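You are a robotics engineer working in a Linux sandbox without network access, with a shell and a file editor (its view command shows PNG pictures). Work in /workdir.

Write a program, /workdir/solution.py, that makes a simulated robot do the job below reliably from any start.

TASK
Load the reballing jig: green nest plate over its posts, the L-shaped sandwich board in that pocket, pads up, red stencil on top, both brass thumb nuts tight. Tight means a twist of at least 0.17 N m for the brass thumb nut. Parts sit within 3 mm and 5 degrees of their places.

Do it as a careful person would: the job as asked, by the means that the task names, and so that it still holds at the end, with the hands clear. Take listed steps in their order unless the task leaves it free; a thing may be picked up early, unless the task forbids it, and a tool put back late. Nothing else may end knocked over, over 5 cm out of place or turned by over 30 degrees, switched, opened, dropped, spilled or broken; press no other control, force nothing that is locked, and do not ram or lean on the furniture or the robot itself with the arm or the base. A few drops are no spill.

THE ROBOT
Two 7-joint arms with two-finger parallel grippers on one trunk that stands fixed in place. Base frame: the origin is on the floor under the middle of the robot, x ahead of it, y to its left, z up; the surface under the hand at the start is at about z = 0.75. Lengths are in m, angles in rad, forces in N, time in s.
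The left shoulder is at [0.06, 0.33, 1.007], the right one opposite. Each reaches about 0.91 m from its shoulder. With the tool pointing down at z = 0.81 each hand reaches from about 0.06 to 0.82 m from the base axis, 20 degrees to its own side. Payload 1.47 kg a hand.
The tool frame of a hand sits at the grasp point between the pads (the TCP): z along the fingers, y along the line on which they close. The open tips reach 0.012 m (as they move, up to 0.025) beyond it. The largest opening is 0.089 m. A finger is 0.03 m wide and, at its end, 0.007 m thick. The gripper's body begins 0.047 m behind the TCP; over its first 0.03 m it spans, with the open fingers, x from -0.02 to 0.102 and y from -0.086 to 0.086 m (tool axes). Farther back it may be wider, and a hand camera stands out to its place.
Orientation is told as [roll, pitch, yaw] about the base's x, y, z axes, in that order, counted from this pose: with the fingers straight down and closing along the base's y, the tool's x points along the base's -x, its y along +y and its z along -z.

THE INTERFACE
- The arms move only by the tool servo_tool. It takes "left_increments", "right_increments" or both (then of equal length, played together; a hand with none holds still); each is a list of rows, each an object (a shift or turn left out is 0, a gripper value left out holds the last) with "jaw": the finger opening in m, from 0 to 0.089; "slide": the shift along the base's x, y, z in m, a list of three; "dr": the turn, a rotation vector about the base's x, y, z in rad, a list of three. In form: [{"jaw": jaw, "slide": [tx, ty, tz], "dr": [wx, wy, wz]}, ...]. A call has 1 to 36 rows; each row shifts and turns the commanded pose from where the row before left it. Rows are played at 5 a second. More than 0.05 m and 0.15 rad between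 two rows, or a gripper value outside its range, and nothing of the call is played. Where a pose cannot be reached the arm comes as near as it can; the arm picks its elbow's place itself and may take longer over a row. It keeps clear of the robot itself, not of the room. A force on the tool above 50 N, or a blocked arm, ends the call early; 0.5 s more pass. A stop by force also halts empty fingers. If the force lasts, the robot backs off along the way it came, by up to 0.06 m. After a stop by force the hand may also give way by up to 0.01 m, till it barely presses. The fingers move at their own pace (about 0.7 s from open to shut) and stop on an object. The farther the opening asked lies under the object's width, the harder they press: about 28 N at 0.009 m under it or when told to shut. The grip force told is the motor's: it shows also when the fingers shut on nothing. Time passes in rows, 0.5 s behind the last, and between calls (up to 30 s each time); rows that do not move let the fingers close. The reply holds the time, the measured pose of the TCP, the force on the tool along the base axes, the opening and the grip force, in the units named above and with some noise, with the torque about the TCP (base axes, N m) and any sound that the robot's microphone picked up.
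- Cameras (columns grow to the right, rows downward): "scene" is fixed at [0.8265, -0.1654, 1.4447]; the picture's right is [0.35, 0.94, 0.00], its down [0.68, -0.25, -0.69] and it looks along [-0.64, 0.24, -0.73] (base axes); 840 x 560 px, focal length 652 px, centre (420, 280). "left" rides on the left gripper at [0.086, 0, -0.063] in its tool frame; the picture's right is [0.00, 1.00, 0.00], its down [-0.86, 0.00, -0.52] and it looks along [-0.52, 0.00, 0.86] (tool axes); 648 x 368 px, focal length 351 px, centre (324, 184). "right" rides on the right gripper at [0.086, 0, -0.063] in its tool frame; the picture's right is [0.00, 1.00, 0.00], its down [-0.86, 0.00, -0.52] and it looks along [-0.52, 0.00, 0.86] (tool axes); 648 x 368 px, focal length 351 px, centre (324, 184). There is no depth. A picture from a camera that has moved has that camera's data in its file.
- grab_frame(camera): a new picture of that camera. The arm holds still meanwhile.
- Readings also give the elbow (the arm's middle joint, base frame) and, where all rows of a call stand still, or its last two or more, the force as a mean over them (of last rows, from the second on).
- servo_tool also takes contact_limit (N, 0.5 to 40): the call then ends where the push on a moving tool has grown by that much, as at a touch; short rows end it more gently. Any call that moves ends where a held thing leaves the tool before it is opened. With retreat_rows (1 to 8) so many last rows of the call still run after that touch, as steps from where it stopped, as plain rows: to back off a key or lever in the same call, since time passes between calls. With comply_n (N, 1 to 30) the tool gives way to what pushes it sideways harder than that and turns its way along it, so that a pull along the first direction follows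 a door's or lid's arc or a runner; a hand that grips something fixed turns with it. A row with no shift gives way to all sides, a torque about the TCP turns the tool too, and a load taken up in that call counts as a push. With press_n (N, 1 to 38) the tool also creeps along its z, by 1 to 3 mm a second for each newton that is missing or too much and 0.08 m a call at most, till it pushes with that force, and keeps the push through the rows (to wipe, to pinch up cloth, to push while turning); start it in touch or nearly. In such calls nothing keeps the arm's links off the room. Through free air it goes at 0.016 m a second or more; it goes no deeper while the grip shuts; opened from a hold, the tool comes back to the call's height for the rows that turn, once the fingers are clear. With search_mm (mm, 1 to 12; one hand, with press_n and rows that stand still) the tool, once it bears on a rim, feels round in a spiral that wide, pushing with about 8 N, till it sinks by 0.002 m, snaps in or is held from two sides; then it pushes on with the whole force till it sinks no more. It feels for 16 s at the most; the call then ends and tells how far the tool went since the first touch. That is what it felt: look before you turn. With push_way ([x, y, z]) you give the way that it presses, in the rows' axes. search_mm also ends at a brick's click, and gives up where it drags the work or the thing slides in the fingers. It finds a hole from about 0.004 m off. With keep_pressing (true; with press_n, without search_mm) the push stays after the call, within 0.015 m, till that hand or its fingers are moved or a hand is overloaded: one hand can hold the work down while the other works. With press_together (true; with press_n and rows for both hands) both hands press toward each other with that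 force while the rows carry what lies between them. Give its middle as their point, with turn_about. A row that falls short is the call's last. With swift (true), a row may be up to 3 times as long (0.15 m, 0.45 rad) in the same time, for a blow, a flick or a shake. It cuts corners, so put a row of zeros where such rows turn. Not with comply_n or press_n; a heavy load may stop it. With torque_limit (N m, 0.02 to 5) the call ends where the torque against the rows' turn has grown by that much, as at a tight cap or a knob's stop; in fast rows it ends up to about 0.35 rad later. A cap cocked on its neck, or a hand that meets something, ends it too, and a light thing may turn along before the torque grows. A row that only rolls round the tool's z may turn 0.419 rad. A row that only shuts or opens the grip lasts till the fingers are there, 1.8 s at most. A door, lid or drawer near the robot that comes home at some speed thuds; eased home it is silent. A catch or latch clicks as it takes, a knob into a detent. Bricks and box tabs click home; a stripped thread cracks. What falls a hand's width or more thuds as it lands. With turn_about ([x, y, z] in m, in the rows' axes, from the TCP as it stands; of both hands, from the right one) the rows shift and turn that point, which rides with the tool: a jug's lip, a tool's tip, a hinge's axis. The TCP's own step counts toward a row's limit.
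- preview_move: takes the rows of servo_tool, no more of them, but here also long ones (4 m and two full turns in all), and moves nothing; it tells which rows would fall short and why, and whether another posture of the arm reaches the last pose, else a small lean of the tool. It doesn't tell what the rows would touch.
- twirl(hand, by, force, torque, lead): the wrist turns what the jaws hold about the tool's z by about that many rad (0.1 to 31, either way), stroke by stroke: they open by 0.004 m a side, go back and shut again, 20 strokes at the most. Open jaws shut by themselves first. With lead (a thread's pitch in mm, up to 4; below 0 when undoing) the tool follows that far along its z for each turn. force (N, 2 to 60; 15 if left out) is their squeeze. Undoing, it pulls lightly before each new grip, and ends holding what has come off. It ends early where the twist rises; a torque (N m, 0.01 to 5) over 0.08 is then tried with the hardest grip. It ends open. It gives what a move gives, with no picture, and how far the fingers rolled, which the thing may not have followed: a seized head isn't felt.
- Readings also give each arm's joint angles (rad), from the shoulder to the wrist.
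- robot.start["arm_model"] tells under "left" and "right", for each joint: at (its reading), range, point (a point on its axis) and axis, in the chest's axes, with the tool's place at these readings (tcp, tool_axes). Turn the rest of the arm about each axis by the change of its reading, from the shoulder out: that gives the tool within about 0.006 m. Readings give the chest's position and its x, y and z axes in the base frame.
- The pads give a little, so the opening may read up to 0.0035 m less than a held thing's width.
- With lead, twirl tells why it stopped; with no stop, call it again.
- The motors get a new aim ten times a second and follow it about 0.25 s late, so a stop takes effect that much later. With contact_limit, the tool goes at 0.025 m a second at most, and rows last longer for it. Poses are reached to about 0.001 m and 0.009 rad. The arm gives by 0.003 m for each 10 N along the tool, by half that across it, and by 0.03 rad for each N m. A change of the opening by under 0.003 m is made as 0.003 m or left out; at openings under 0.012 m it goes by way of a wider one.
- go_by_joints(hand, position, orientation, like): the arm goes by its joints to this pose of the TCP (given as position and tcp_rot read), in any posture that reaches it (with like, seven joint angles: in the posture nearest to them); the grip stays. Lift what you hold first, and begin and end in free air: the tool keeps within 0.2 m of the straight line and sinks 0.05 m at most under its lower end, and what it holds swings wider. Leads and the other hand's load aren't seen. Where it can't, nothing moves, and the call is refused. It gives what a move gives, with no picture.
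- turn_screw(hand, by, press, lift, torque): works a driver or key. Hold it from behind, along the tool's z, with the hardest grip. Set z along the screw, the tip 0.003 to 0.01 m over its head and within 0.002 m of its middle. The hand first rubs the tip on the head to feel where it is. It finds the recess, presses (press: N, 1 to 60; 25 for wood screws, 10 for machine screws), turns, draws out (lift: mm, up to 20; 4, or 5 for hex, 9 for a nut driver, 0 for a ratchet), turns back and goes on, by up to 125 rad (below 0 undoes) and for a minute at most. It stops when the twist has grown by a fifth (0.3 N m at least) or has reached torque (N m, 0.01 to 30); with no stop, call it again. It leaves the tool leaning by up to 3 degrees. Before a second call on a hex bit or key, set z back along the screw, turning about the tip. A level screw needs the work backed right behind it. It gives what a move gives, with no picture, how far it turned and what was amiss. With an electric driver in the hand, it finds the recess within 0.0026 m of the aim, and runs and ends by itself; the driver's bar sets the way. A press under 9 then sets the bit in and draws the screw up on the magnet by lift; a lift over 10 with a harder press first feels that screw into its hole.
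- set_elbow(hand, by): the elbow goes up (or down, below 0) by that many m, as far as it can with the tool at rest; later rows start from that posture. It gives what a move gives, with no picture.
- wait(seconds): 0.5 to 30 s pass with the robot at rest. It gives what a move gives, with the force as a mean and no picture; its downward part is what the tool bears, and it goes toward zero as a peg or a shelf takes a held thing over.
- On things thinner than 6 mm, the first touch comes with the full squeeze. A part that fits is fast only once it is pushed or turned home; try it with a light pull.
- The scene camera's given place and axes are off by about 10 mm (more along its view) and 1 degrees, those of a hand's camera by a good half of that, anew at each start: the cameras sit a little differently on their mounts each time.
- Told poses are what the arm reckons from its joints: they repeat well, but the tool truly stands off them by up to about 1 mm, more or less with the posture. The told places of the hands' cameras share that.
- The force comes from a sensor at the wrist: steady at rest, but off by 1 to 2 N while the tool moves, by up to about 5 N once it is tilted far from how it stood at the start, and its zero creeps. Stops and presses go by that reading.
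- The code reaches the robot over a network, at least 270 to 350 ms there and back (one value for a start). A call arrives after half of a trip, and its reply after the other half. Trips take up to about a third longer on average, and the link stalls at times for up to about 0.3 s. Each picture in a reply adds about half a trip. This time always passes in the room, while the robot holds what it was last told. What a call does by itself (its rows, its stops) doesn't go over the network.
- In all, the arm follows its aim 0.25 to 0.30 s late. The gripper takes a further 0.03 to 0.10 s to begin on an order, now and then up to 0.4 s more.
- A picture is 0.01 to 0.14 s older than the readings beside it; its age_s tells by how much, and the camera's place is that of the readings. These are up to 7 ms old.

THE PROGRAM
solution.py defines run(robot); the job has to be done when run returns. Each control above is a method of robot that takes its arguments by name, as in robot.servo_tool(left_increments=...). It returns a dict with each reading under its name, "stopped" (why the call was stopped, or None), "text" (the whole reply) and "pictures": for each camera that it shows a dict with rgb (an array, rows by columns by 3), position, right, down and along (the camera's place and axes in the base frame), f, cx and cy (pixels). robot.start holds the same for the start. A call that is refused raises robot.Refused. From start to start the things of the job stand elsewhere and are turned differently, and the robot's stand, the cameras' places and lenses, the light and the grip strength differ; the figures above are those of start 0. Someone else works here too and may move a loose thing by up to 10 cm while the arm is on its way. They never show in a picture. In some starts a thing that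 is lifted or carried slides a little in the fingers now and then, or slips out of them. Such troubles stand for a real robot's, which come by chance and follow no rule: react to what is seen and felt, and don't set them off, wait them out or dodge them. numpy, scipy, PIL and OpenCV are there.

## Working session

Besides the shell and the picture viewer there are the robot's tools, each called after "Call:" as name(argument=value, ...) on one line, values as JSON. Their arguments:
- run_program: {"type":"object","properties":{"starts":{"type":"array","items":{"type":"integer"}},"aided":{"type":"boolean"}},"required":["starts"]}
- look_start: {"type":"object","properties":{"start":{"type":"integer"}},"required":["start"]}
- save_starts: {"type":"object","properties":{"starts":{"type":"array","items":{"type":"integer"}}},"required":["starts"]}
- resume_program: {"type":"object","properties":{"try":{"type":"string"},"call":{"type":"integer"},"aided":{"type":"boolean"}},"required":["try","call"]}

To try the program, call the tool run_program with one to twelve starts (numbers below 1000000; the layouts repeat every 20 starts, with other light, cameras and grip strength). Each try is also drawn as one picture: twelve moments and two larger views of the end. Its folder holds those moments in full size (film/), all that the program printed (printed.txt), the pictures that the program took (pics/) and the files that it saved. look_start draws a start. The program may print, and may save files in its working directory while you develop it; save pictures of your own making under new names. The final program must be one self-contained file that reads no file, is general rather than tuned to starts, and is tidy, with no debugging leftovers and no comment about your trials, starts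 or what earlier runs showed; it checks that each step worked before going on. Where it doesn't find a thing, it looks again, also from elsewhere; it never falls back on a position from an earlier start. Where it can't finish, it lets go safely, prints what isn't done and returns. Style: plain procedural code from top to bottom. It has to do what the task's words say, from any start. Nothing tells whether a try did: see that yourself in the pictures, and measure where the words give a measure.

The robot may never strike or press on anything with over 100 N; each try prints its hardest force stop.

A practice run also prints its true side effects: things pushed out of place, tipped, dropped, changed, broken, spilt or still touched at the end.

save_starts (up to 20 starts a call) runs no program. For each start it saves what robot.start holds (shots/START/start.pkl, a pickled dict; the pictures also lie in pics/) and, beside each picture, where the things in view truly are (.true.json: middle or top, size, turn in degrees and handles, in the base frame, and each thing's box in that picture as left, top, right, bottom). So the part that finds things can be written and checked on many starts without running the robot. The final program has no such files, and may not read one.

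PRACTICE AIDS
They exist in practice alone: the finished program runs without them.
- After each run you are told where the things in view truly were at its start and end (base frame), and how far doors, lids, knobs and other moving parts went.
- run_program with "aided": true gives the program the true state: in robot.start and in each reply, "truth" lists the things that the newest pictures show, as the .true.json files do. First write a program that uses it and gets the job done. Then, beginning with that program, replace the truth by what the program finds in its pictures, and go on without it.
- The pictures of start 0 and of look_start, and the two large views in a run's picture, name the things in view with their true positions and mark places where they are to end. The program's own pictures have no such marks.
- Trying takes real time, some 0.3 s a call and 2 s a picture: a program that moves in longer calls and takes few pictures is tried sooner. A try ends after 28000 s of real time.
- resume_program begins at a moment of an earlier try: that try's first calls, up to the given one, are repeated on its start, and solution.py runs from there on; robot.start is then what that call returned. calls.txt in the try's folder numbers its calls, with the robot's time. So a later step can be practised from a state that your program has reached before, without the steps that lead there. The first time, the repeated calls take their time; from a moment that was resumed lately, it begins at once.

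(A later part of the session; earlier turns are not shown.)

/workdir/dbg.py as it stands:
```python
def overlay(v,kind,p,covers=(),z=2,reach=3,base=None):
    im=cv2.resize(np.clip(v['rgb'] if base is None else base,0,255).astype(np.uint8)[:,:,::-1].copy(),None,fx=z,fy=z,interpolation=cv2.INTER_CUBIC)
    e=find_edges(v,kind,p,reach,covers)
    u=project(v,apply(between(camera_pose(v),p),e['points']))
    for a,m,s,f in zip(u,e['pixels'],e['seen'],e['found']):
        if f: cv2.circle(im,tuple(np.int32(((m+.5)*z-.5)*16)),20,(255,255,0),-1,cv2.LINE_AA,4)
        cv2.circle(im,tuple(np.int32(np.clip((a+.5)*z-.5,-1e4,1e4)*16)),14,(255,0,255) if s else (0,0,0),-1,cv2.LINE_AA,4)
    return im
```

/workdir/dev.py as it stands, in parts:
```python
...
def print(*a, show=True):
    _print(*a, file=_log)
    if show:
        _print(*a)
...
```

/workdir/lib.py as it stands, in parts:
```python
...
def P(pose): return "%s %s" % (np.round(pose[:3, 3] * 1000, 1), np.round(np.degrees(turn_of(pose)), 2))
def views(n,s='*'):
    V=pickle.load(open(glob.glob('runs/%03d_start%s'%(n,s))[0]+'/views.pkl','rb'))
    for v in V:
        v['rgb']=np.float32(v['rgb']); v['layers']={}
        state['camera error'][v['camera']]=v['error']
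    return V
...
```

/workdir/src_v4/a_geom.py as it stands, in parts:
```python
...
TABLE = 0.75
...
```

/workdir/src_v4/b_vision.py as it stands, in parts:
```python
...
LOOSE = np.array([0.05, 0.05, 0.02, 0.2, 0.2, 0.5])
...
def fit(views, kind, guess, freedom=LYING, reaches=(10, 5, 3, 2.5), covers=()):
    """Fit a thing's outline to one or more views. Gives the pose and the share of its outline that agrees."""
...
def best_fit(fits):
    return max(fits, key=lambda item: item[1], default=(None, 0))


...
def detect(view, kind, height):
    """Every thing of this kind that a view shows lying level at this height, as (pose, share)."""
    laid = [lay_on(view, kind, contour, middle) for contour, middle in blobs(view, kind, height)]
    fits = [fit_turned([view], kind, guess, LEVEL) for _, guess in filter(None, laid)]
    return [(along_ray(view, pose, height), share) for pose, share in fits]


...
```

Call:
run_program(starts=[1039,1045,1006,1028,1029,1032,1033,1038], aided=true)

```text
start 1039: the program ran to its end; ended at 1009 s after 376 calls; force stops 0; side effects: none; picture: runs/035_start1039/film.png
truly, at the start (base frame, m): green nest plate middle [0.691, 0.187, 0.755], turned -103.0 degrees; sandwich board middle [0.609, 0.197, 0.752], turned 149.0 degrees; red stencil middle [0.653, -0.225, 0.754], turned 174.0 degrees; brass thumb nut middle [0.612, 0.065, 0.757], turned -150.0 degrees; brass thumb nut middle [0.578, -0.059, 0.757], turned 77.0 degrees; reballing jig middle [0.715, 0.02, 0.774], turned -90.0 degrees; drinking glass middle [0.812, 0.305, 0.793], turned 90.0 degrees
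truly, at the end (base frame, m): green nest plate middle [0.71, 0.016, 0.773], turned -90.0 degrees; red stencil middle [0.71, 0.016, 0.783], turned -90.0 degrees; brass thumb nut middle [0.71, 0.055, 0.794], turned -59.0 degrees; brass thumb nut middle [0.71, -0.023, 0.794], turned 31.0 degrees
truly, parts that move: top right small parts cabinet drawer slides from 0 (shut) to 125 (open) mm: 0 at the start, 0 to 0 on the way, 0 at the end; second right small parts cabinet drawer slides from 0 (shut) to 125 (open) mm: 0 at the start, 0 to 0 on the way, 0 at the end
The left camera fits its views to 0.22 px.
The right camera fits its views to 0.30 px.
The nest is in its place.
The fingers didn't get hold of the board.
The board is in its place.
The stencil is in its place.
The nut 1 has slipped out of the fingers.
The nut 1 is in its place.
The nut 2 is in its place.
The jig is loaded and both nuts are tight.

start 1045: the program ran to its end; ended at 219 s after 106 calls; force stops 0; side effects: none; picture: runs/035_start1045/film.png
truly, at the start (base frame, m): green nest plate middle [0.618, 0.205, 0.755], turned 124.0 degrees; sandwich board middle [0.587, -0.018, 0.752], turned -135.0 degrees; red stencil middle [0.667, -0.13, 0.754], turned -5.0 degrees; brass thumb nut middle [0.641, -0.224, 0.757], turned 81.0 degrees; brass thumb nut middle [0.58, 0.11, 0.757], turned -68.0 degrees; drinking glass middle [0.812, 0.305, 0.793], turned 90.0 degrees; reballing jig middle [0.715, 0.02, 0.774], turned -90.0 degrees
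truly, at the end (base frame, m): green nest plate middle [0.618, 0.205, 0.755], turned 124.0 degrees; sandwich board middle [0.587, -0.018, 0.752], turned -135.0 degrees; red stencil middle [0.667, -0.13, 0.754], turned -5.0 degrees; brass thumb nut middle [0.641, -0.224, 0.757], turned 81.0 degrees; brass thumb nut middle [0.58, 0.11, 0.757], turned -68.0 degrees
truly, parts that move: second right small parts cabinet drawer slides from 0 (shut) to 125 (open) mm: 0 at the start, 0 to 0 on the way, 0 at the end; third right small parts cabinet drawer slides from 0 (shut) to 125 (open) mm: 0 at the start, 0 to 0 on the way, 0 at the end
The left camera fits its views to 0.27 px.
The right camera fits its views to 78.18 px.
The right camera fits its views to 77.64 px.
The right camera fits its views to 77.89 px.
The right camera fits its views to 78.00 px.
The right camera fits its views to 77.84 px.
Stopped: I can't calibrate the right camera
Not done: the nest isn't in its place, the board isn't in its place, the stencil isn't in its place, the nut 1 isn't in its place, the nut 2 isn't in its place

start 1006: the program ran to its end; ended at 901 s after 302 calls; force stops 0; side effects: none; picture: runs/035_start1006/film.png
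truly, at the start (base frame, m): green nest plate middle [0.443, 0.245, 0.755], turned 89.0 degrees; sandwich board middle [0.286, 0.195, 0.752], turned 62.0 degrees; red stencil middle [0.334, -0.064, 0.754], turned 137.0 degrees; brass thumb nut middle [0.366, 0.217, 0.757], turned -18.0 degrees; brass thumb nut middle [0.326, 0.086, 0.757], turned -120.0 degrees; drinking glass middle [0.512, 0.355, 0.793], turned 90.0 degrees; battery charger plug middle [0.58, 0.44, 0.806], turned 0.0 degrees; reballing jig middle [0.415, 0.07, 0.774], turned -90.0 degrees; battery charger cord middle [0.655, 0.343, 0.759]; board brush middle [0.54, -0.128, 0.753], turned 121.0 degrees; spare battery middle [0.695, 0.275, 0.752], turned 86.0 degrees; steel parts dish middle [0.615, -0.015, 0.758], turned 90.0 degrees; polishing cloth middle [0.564, 0.106, 0.75], its own corners [[0.649, 0.066, 0.751], [0.603, 0.186, 0.75], [0.482, 0.146, 0.751], [0.528, 0.026, 0.75]], 100% lying open; press weight middle [0.615, -0.19, 0.776], turned 66.0 degrees; spare battery middle [0.7, 0.195, 0.752], turned 93.0 degrees
truly, at the end (base frame, m): green nest plate middle [0.415, 0.071, 0.773], turned -91.0 degrees; red stencil middle [0.415, 0.071, 0.783], turned -91.0 degrees; brass thumb nut middle [0.416, 0.11, 0.794], turned 46.0 degrees; brass thumb nut middle [0.414, 0.032, 0.794], turned -70.0 degrees; drinking glass middle [0.512, 0.355, 0.793], turned 90.0 degrees; battery charger plug middle [0.58, 0.44, 0.806], turned 0.0 degrees
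The left camera fits its views to 0.41 px.
The right camera fits its views to 0.35 px.
The nest is in its place.
The board is in its place.
The stencil has slipped out of the fingers.
The stencil is in its place.
The nut 1 is in its place.
The nut 2 is in its place.
The jig is loaded and both nuts are tight.

start 1028: the program ran to its end; ended at 950 s after 348 calls; force stops 0; side effects: none; picture: runs/035_start1028/film.png
truly, at the start (base frame, m): green nest plate middle [0.503, 0.067, 0.755], turned -102.0 degrees; sandwich board middle [0.363, -0.042, 0.752], turned 28.0 degrees; red stencil middle [0.411, -0.281, 0.754], turned 62.0 degrees; brass thumb nut middle [0.329, -0.154, 0.757], turned 112.0 degrees; brass thumb nut middle [0.429, 0.099, 0.757], turned -158.0 degrees; drinking glass middle [0.562, 0.205, 0.793], turned 90.0 degrees; reballing jig middle [0.465, -0.08, 0.774], turned -90.0 degrees; board brush middle [0.59, -0.278, 0.753], turned 121.0 degrees; battery charger plug middle [0.63, 0.29, 0.806], turned 0.0 degrees; polishing cloth middle [0.614, -0.044, 0.75], its own corners [[0.699, -0.084, 0.751], [0.653, 0.036, 0.75], [0.532, -0.004, 0.751], [0.578, -0.124, 0.75]], 100% lying open; press weight middle [0.665, -0.34, 0.776], turned 66.0 degrees; battery charger cord middle [0.705, 0.193, 0.759]; old phone screen middle [0.61, -0.485, 0.751], turned 90.0 degrees; spare battery middle [0.745, 0.125, 0.752], turned 86.0 degrees; spare battery middle [0.75, 0.045, 0.752], turned 93.0 degrees; steel parts dish middle [0.665, -0.165, 0.758], turned 90.0 degrees
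truly, at the end (base frame, m): green nest plate middle [0.463, -0.081, 0.773], turned -91.0 degrees; red stencil middle [0.463, -0.081, 0.783], turned -91.0 degrees; brass thumb nut middle [0.462, -0.12, 0.794], turned 5.0 degrees; brass thumb nut middle [0.464, -0.042, 0.794], turned 46.0 degrees; drinking glass middle [0.562, 0.205, 0.793], turned 90.0 degrees; board brush middle [0.59, -0.278, 0.753], turned 121.0 degrees
truly, parts that move: third right small parts cabinet drawer slides from 0 (shut) to 125 (open) mm: 0 at the start, 0 to 0 on the way, 0 at the end
The left camera fits its views to 0.29 px.
The right camera fits its views to 0.27 px.
The nest is in its place.
The board is in its place.
The stencil is in its place.
The nut 1 has slipped out of the fingers.
The nut 1 is in its place.
The nut 2 is in its place.
The jig is loaded and both nuts are tight.

start 1029: the program ran to its end; ended at 900 s after 324 calls; force stops 0; side effects: none; picture: runs/035_start1029/film.png
truly, at the start (base frame, m): green nest plate middle [0.348, 0.18, 0.755], turned 83.0 degrees; sandwich board middle [0.263, 0.089, 0.752], turned -102.0 degrees; red stencil middle [0.396, -0.213, 0.754], turned -31.0 degrees; brass thumb nut middle [0.32, 0.038, 0.757], turned -180.0 degrees; brass thumb nut middle [0.27, -0.086, 0.757], turned 35.0 degrees; board brush middle [0.54, -0.178, 0.753], turned 121.0 degrees; drinking glass middle [0.512, 0.305, 0.793], turned 90.0 degrees; press weight middle [0.615, -0.24, 0.776], turned 66.0 degrees; reballing jig middle [0.415, 0.02, 0.774], turned -90.0 degrees; battery charger plug middle [0.58, 0.39, 0.806], turned 0.0 degrees; steel parts dish middle [0.615, -0.065, 0.758], turned 90.0 degrees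; old phone screen middle [0.56, -0.385, 0.751], turned 90.0 degrees; polishing cloth middle [0.564, 0.056, 0.75], its own corners [[0.649, 0.016, 0.751], [0.603, 0.136, 0.75], [0.482, 0.096, 0.751], [0.528, -0.024, 0.75]], 100% lying open; battery charger cord middle [0.655, 0.293, 0.759]; spare battery middle [0.695, 0.225, 0.752], turned 86.0 degrees; blunt opening shim middle [0.737, -0.23, 0.754], turned 90.0 degrees
truly, at the end (base frame, m): green nest plate middle [0.415, 0.021, 0.773], turned -88.0 degrees; red stencil middle [0.415, 0.021, 0.783], turned -88.0 degrees; brass thumb nut middle [0.413, 0.06, 0.794], turned -135.0 degrees; brass thumb nut middle [0.416, -0.018, 0.794], turned -65.0 degrees; top right small parts cabinet drawer middle [0.415, 0.595, 0.848], slid to 0.0 (shut 0.0, open 0.125); second right small parts cabinet drawer middle [0.415, 0.595, 0.775], slid to 0.0 (shut 0.0, open 0.125); drinking glass middle [0.512, 0.305, 0.793], turned 90.0 degrees; battery charger plug middle [0.58, 0.39, 0.806], turned 0.0 degrees; old phone screen middle [0.56, -0.385, 0.751], turned 90.0 degrees; third right small parts cabinet drawer middle [0.415, 0.595, 0.702], slid to 0.0 (shut 0.0, open 0.125)
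truly, parts that move: top right small parts cabinet drawer slides from 0 (shut) to 125 (open) mm: 0 at the start, 0 to 0 on the way, 0 at the end; second right small parts cabinet drawer slides from 0 (shut) to 125 (open) mm: 0 at the start, 0 to 0 on the way, 0 at the end; third right small parts cabinet drawer slides from 0 (shut) to 125 (open) mm: 0 at the start, 0 to 0 on the way, 0 at the end; charger switch slides from 0 (shut) to 10 (open) mm: 0 at the start, 0 to 0 on the way, 0 at the end
The left camera fits its views to 0.21 px.
The right camera fits its views to 0.31 px.
The nest is in its place.
The board is in its place.
The stencil is in its place.
The nut 1 is in its place.
The nut 2 is in its place.
The jig is loaded and both nuts are tight.

start 1032: the program ran to its end; ended at 862 s after 314 calls; force stops 0; side effects: none; picture: runs/035_start1032/film.png
truly, at the start (base frame, m): green nest plate middle [0.493, 0.147, 0.755], turned -162.0 degrees; sandwich board middle [0.366, 0.001, 0.752], turned 12.0 degrees; red stencil middle [0.45, -0.314, 0.754], turned -1.0 degrees; brass thumb nut middle [0.514, -0.223, 0.757], turned -26.0 degrees; brass thumb nut middle [0.432, -0.001, 0.757], turned -33.0 degrees; board brush middle [0.64, -0.228, 0.753], turned 121.0 degrees; reballing jig middle [0.515, -0.03, 0.774], turned -90.0 degrees; drinking glass middle [0.612, 0.255, 0.793], turned 90.0 degrees; press weight middle [0.715, -0.29, 0.776], turned 66.0 degrees; steel parts dish middle [0.715, -0.115, 0.758], turned 90.0 degrees; old phone screen middle [0.66, -0.435, 0.751], turned 90.0 degrees
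truly, at the end (base frame, m): green nest plate middle [0.515, -0.03, 0.773], turned -90.0 degrees; red stencil middle [0.515, -0.029, 0.783], turned -90.0 degrees; brass thumb nut middle [0.515, -0.069, 0.794], turned -115.0 degrees; brass thumb nut middle [0.515, 0.009, 0.794], turned -7.0 degrees; drinking glass middle [0.612, 0.255, 0.793], turned 90.0 degrees
truly, parts that move: third right small parts cabinet drawer slides from 0 (shut) to 125 (open) mm: 0 at the start, 0 to 0 on the way, 0 at the end; charger switch slides from 0 (shut) to 10 (open) mm: 0 at the start, 0 to 0 on the way, 0 at the end
The left camera fits its views to 0.22 px.
The right camera fits its views to 0.46 px.
The nest is in its place.
The board stopped 3 mm short.
The board is in its place.
The stencil is in its place.
The nut 1 is in its place.
The nut 2 is in its place.
The jig is loaded and both nuts are tight.

start 1033: the program ran to its end; ended at 889 s after 386 calls; force stops 0; side effects: none; picture: runs/035_start1033/film.png
truly, at the start (base frame, m): green nest plate middle [0.397, 0.24, 0.755], turned 162.0 degrees; sandwich board middle [0.389, 0.131, 0.752], turned -76.0 degrees; red stencil middle [0.419, -0.151, 0.754], turned 6.0 degrees; brass thumb nut middle [0.291, -0.071, 0.757], turned 155.0 degrees; brass thumb nut middle [0.317, -0.002, 0.757], turned 36.0 degrees; board brush middle [0.59, -0.128, 0.753], turned 121.0 degrees; reballing jig middle [0.465, 0.07, 0.774], turned -90.0 degrees; press weight middle [0.665, -0.19, 0.776], turned 66.0 degrees; drinking glass middle [0.562, 0.355, 0.793], turned 90.0 degrees; old phone screen middle [0.61, -0.335, 0.751], turned 90.0 degrees; steel parts dish middle [0.665, -0.015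, 0.758], turned 90.0 degrees; polishing cloth middle [0.614, 0.106, 0.75], its own corners [[0.699, 0.066, 0.751], [0.653, 0.186, 0.75], [0.532, 0.146, 0.751], [0.578, 0.026, 0.75]], 100% lying open; battery charger plug middle [0.63, 0.44, 0.806], turned 0.0 degrees; logic board middle [0.61, -0.465, 0.751], turned 92.0 degrees; yellow spudger middle [0.76, -0.303, 0.757], turned 90.0 degrees
truly, at the end (base frame, m): green nest plate middle [0.465, 0.07, 0.773], turned -90.0 degrees; sandwich board middle [0.464, 0.07, 0.776], turned -90.0 degrees; red stencil middle [0.419, -0.151, 0.754], turned 6.0 degrees; brass thumb nut middle [0.291, -0.071, 0.757], turned 155.0 degrees; brass thumb nut middle [0.317, -0.002, 0.757], turned 36.0 degrees; logic board middle [0.61, -0.465, 0.751], turned 92.0 degrees; old phone screen middle [0.61, -0.335, 0.751], turned 90.0 degrees; logic board middle [0.61, -0.54, 0.751], turned 88.0 degrees
The left camera fits its views to 0.30 px.
The right camera fits its views to 0.36 px.
The nest is in its place.
The board doesn't sit right.
The board doesn't sit right.
Stopped: I can't get the board into its place
Not done: the board isn't in its place, the stencil isn't in its place, the nut 1 isn't in its place, the nut 2 isn't in its place

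start 1038: the program ran to its end; ended at 991 s after 367 calls; force stops 0; side effects: none; picture: runs/035_start1038/film.png
truly, at the start (base frame, m): green nest plate middle [0.351, 0.171, 0.755], turned -100.0 degrees; sandwich board middle [0.47, -0.194, 0.752], turned -67.0 degrees; red stencil middle [0.451, -0.107, 0.754], turned 10.0 degrees; brass thumb nut middle [0.428, 0.211, 0.757], turned 47.0 degrees; brass thumb nut middle [0.488, 0.164, 0.757], turned -126.0 degrees; reballing jig middle [0.465, 0.07, 0.774], turned -90.0 degrees; drinking glass middle [0.562, 0.355, 0.793], turned 90.0 degrees; polishing cloth middle [0.614, 0.106, 0.75], its own corners [[0.699, 0.066, 0.751], [0.653, 0.186, 0.75], [0.532, 0.146, 0.751], [0.578, 0.026, 0.75]], 100% lying open; board brush middle [0.59, -0.128, 0.753], turned 121.0 degrees; battery charger plug middle [0.63, 0.44, 0.806], turned 0.0 degrees; press weight middle [0.665, -0.19, 0.776], turned 66.0 degrees; steel parts dish middle [0.665, -0.015, 0.758], turned 90.0 degrees; battery charger cord middle [0.705, 0.343, 0.759]; spare battery middle [0.75, 0.195, 0.752], turned 93.0 degrees; spare battery middle [0.745, 0.275, 0.752], turned 86.0 degrees
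truly, at the end (base frame, m): green nest plate middle [0.465, 0.069, 0.773], turned -89.0 degrees; red stencil middle [0.465, 0.069, 0.783], turned -90.0 degrees; brass thumb nut middle [0.464, 0.108, 0.794], turned 111.0 degrees; brass thumb nut middle [0.465, 0.03, 0.794], turned -108.0 degrees; top right small parts cabinet drawer middle [0.465, 0.645, 0.848], slid to 0.0 (shut 0.0, open 0.125); drinking glass middle [0.562, 0.355, 0.793], turned 90.0 degrees; battery charger plug middle [0.63, 0.44, 0.806], turned 0.0 degrees
truly, parts that move: top right small parts cabinet drawer slides from 0 (shut) to 125 (open) mm: 0 at the start, 0 to 0 on the way, 0 at the end
The left camera fits its views to 0.20 px.
The right camera fits its views to 0.31 px.
The nest is in its place.
The board is in its place.
The stencil is in its place.
The nut 1 is in its place.
The jig isn't seen where it was.
The nut 2 is in its place.
The jig is loaded and both nuts are tight.
```

```bash
cd /workdir; grep -v '^   \.' runs/035_start1033/debug.txt | awk '/The nest is in/{p=1} p' | cut -c1-170 | head -32; echo; grep -v '^   \.' runs/035_start1038/debug.txt | grep -B5 -A6 "isn't seen" | cut -c1-170; echo; grep -v '^   \.' runs/035_start1039/debug.txt | grep -B5 -A5 "didn't get" | cut -c1-190; echo; grep -v '^   \.' runs/035_start1032/debug.txt | grep -B9 -A9 "stopped 3" | cut -c1-150
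```

```text
The nest is in its place.
[153] #10 measure board left [390.1 130.4 750. ] [  0.     0.   103.93] share 0.99 | [ 1.5  2.3 -0. ] [0.   0.   0.34]
[153] grip left {'place': (0.009, 0, 0, 0.03), 'side': 0, 'lean': 0, 'slack': 0.012, 'margin': 0.004}
[158] #11 measure board left [389.8 130.9 750. ] [  0.     0.   103.68] share 1.00 | [0.5 0.2 0. ] [ 0.    0.   -0.26]
[168] touch 0.0001 0.0008
[169] reached {'place': (0.009, 0, 0, 0.03), 'side': 0, 'lean': 0, 'slack': 0.012, 'margin': 0.004} -0.0005 0.0004 [ -8.5   0.  -27.4] [ 0.  0. -0.]
[175] #12 in hand board left [465.7  70.2 812.2] [ 0.68  0.14 89.61] share 0.82 | [ -8.6   0.3 -27. ] [ 0.12 -0.05 -0.4 ]
[175] #13 measure nest left [466.   69.8 768. ] [ 0.    0.   89.57] share 1.00 | [-0.  -0.2  0. ] [ 0.    0.   -0.29]
[185] #14 in hand board left [466.2  69.  779. ] [-0.03 -0.02 89.65] share 0.81 | [ -8.6   0.2 -26.9] [ 0.08 -0.16 -0.47]
[185] #15 measure nest left [465.9  69.3 768. ] [ 0.    0.   89.92] share 0.95 | [-0.5  0.   0. ] [0.   0.   0.36]
[188] drift 0.0006 0.0019
[188] lowered board 0.0019
[195] #16 measure nest left [466.   69.5 768. ] [ 0.    0.   89.86] share 1.00 | [ 0.3 -0.   0. ] [ 0.    0.   -0.06]
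[195] #17 seated board left [465.7  69.8 774.4] [ 0.28  0.06 89.8 ] share 0.51 | [0.2 0.3 0.4] [ 0.22 -0.14 -0.06]
The board doesn't sit right.
[207] #18 examined board left [465.9  69.5 774.8] [ 0.13 -0.29 89.58] share 0.75 | [0.2 0.  0.8] [-0.1  -0.27 -0.34]
      tilt 0 middle [465.9  69.5 777.1]
[207] #19 examined board left [465.9  69.5 774.8] [ 0.13 -0.3  89.58] share 0.75 | [0.2 0.  0.8] [-0.11 -0.27 -0.34]
      tilt 0 middle [465.9  69.5 777.1]
[214] #20 measure nest left [466.2  69.5 768. ] [ 0.    0.   89.75] share 0.98 | [-0.1 -0.2  0. ] [ 0.    0.   -0.11]
[214] #21 seated board left [465.8  69.7 774.4] [ 0.26  0.31 89.8 ] share 0.56 | [0.2 0.3 0.4] [0.36 0.03 0.05]
The board doesn't sit right.
[227] #22 examined board left [465.9  69.1 774.9] [ 0.13 -0.11 89.62] share 0.75 | [-0.4  0.   0.1] [0.11 0.11 0.04]
      tilt 0 middle [465.9  69.1 777.2]
[227] #23 examined board left [465.9  69.  774.8] [ 0.13 -0.13 89.61] share 0.75 | [-0.5 -0.   0. ] [0.11 0.11 0.03]
      tilt 0 middle [465.9  69.  777.1]
[256] #24 examined board left [465.   69.1 774.9] [ 0.05 -0.28 89.87] share 0.75 | [-0.   0.9 -0. ] [-0.16 -0.06  0.25]
      tilt 0 middle [465.   69.1 777.2]
[256] #25 examined board left [465.   69.1 774.9] [ 0.05 -0.3  89.86] share 0.75 | [-0.   0.9 -0. ] [-0.17 -0.06  0.24]
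      tilt 0 middle [465.   69.1 777.2]
[285] #26 examined board left [465.4  69.2 774.7] [-0.02 -0.23 89.57] share 0.76 | [ 0.1 -0.4 -0.2] [-0.    0.08 -0.3 ]
      tilt 0 middle [465.4  69.2 777. ]

[638] #63 measure nut left [487.8 162.4 750. ] [ 0.    0.   42.66] share 0.96 | [-0.4 -0.4  0. ] [ 0.    0.   42.66]
[648] touch -0.0002 0.004
[649] reached {'place': (0.0, 0.0, np.float64(0.7853981633974483), 0.024), 'side': 0, 'lean': 0, 'slack': 0.012, 'margin': 0.004} -0.0005 -0.0 [  0.5   0.  -30.6] [  0.  
[657] #64 in hand nut 2 left [490.4  10.5 810.1] [-0.31 -0.15 98.3 ] share 0.96 | [ -0.5   0.4 -29.7] [  0.   0. -45.]
[657] #65 measure stencil left [465.4  67.5 779. ] [ 0.    0.   90.52] share 0.53 | [-0.8  0.1  0. ] [0.   0.   0.38]
The jig isn't seen where it was.
[657] lay [431.9 -31.3 779.7] [ -0.    -0.   135.78] [432. -32. 750.] [ 0.   -0.   90.78]
[691] #66 examined nut right [432.5 -30.2 750.5] [-1.91  1.22 -0.25] share 0.99 | [0.4 1.8 0.5] [-1.91  1.22 -0.25]
      tilt 2 middle [432.6 -30.  757.5]
[704] #67 measure stencil left [465.6  68.1 779. ] [ 0.    0.   90.13] share 1.00 | [-0.1 -0.2  0. ] [ 0.    0.   -0.02]
[715] #68 measure nut right [432.5 -30.2 750. ] [  0.     0.   105.47] share 0.98 | [0.  0.1 0. ] [  0.     0.   105.47]
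[715] grip right {'place': (-0.0, 0.0, np.float64(1.832595714594046), 0.024), 'side': 3.141592653589793, 'lean': 0, 'slack': 0.012, 'margin': 0.004}

[225] #16 measure board left [607.4 197.  750. ] [  0.     0.   -30.77] share 1.00 | [-0.1  0.7 -0. ] [-0.   -0.    0.28]
[225] grip left {'place': (0.009, 0, 0, 0.03), 'side': 3.141592653589793, 'lean': 0, 'slack': 0.012, 'margin': 0.004}
[230] #17 measure board left [607.3 197.1 750. ] [  0.     0.   -30.83] share 0.99 | [-0.1 -0.   0. ] [ 0.    0.   -0.06]
[236] touch -0.0001 0.0008
[237] reached {'place': (0.009, 0, 0, 0.03), 'side': 3.141592653589793, 'lean': 0, 'slack': 0.012, 'margin': 0.004} -0.0003 0.0008 [  9.3  -0.  -27.7] [  -0.   -0. -180.]
The fingers didn't get hold of the board.
[253] #18 examined board left [607.3 197.2 750.2] [  0.12  -0.15 -30.84] share 0.88 | [-0.   0.1  0.2] [ 0.16 -0.11 -0.02]
      tilt 0 middle [607.3 197.2 752.5]
[261] #19 measure nest left [673.1   4.1 768. ] [ 0.    0.   89.95] share 1.00 | [ 0.4 -0.7  0. ] [ 0.    0.   -0.22]
[266] #20 measure board left [607.7 197.1 750. ] [  0.     0.   -30.77] share 1.00 | [0.5 0.1 0. ] [0.   0.   0.08]
[266] grip left {'place': (0.009, 0, 0, 0.03), 'side': 0, 'lean': 0, 'slack': 0.012, 'margin': 0.004}

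[261] #21 measure board right [360.3  52.8 750. ] [  -0.     -0.   -163.56] share 0.96 | [-0.3 -0.7  0. ] [0.   0.   0.33]
[268] touch -0.0006 0.0008
[269] reached {'place': (0.009, 0, 0, 0.03), 'side': 0, 'lean': 0, 'slack': 0.012, 'margin': 0.004} 0.0003 -0.0004 [ -9.3   0.  -25.5] [ 0.  0. -0.]
[278] #22 in hand board right [514.9 -31.5 814.6] [-0.3   0.39 90.34] share 0.81 | [ -9.4   0.4 -25.1] [0.05 0.32 0.15]
[278] #23 measure nest right [515.8 -31.1 768. ] [ 0.    0.   89.85] share 1.00 | [-0.  -0.4  0. ] [ 0.    0.   -0.08]
[288] #24 in hand board right [516.4 -31.1 780.1] [ 0.26 -0.28 89.59] share 0.82 | [ -9.3   0.1 -24.9] [-0.01  0.06  0.1 ]
[288] #25 measure nest right [516.2 -31.1 768. ] [ 0.    0.   89.79] share 1.00 | [ 0.  -0.4  0. ] [ 0.    0.   -0.06]
[291] drift 0.0004 0.0029
[291] lowered board 0.0029
The board stopped 3 mm short.
[294] #26 in hand board right [515.7 -31.2 814.3] [-0.03  0.49 89.59] share 0.81 | [ -9.4   0.3 -24.9] [0.12 0.33 0.09]
[294] #27 measure nest right [515.9 -31.1 768. ] [ 0.    0.   89.95] share 1.00 | [0.  0.3 0. ] [0.   0.   0.17]
[304] #28 in hand board right [516.4 -31.6 778.5] [ 0.3  -0.27 90.1 ] share 0.81 | [ -9.3   0.1 -24.9] [0.02 0.04 0.09]
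[304] #29 measure nest right [516.2 -31.2 768. ] [ 0.    0.   89.81] share 0.97 | [-0.1 -0.3  0. ] [ 0.    0.   -0.15]
[308] #30 in hand board right [515.4 -31.1 778.4] [ 0.15  0.3  90.11] share 0.81 | [ -9.4   0.3 -25. ] [0.11 0.1  0.1 ]
[308] #31 measure nest right [516.1 -31.  768. ] [ 0.    0.   89.91] share 0.93 | [0.2 0.1 0. ] [0.  0.  0.1]
[312] drift 0.0003 0.0019
[312] lowered board 0.0019
[318] #32 measure nest right [515.7 -30.9 768. ] [ 0.    0.   90.09] share 1.00 | [0.1 0.4 0. ] [0.   0.   0.18]
```

```bash
cd /workdir; cat > t24.py <<'EOF'
exec(open('lib.py').read())
V=views(35,1045); V=[v for v in V if v['camera']=='right']
ims=[]
for v in V[:6]:
    c=detect(v,'stencil',TABLE)
    print('t=%.0f'%v['time'],[(P(p),round(s,2),round(fit([v],'stencil',p,LOOSE)[1],2)) for p,s in c])
    p,sh=best_fit(fit([v],'stencil',p,LOOSE) for p,_ in c)
    print('    ',P(p),sh)
    ims.append(cv2.resize(overlay(v,'stencil',p),(648,368),interpolation=cv2.INTER_AREA))
cv2.imwrite('v/a.png',np.vstack([np.hstack(ims[:3]),np.hstack(ims[3:])]))
EOF
python t24.py
```

```text
t=58 [('[ 679.  -133.6  750. ] [  0.     0.   174.91]', np.float64(0.83), np.float64(0.83))]
     [ 680.8 -134.4  746.6] [  0.03   0.62 174.9 ] 0.8287671232876712
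t=62 [('[ 667.8 -143.2  750. ] [  0.     0.   175.04]', np.float64(0.99), np.float64(0.98))]
     [ 667.2 -146.5  744.4] [  0.72   0.28 174.81] 0.9825581395348837
t=67 [('[ 650.9 -136.9  750. ] [ 0.   -0.   -5.12]', np.float64(0.79), np.float64(0.79))]
     [ 647.4 -136.5  744.3] [ 0.1  -1.36 -5.18] 0.7857142857142857
t=69 [('[ 651.4 -135.1  750. ] [  0.     0.   175.12]', np.float64(0.71), np.float64(0.86))]
     [ 647.1 -139.6  740. ] [  4.38  -2.05 173.8 ] 0.8625
t=73 [('[ 654.3 -118.5  750. ] [  0.     0.   175.12]', np.float64(0.83), np.float64(0.86))]
     [ 651.4 -114.4  740.8] [  4.37   1.29 176.08] 0.85625
t=76 [('[ 670.6 -116.8  750. ] [ -0.    -0.   175.06]', np.float64(0.88), np.float64(0.89))]
     [ 671.5 -114.1  745.4] [ -0.55  -0.84 174.83] 0.8895348837209303
```

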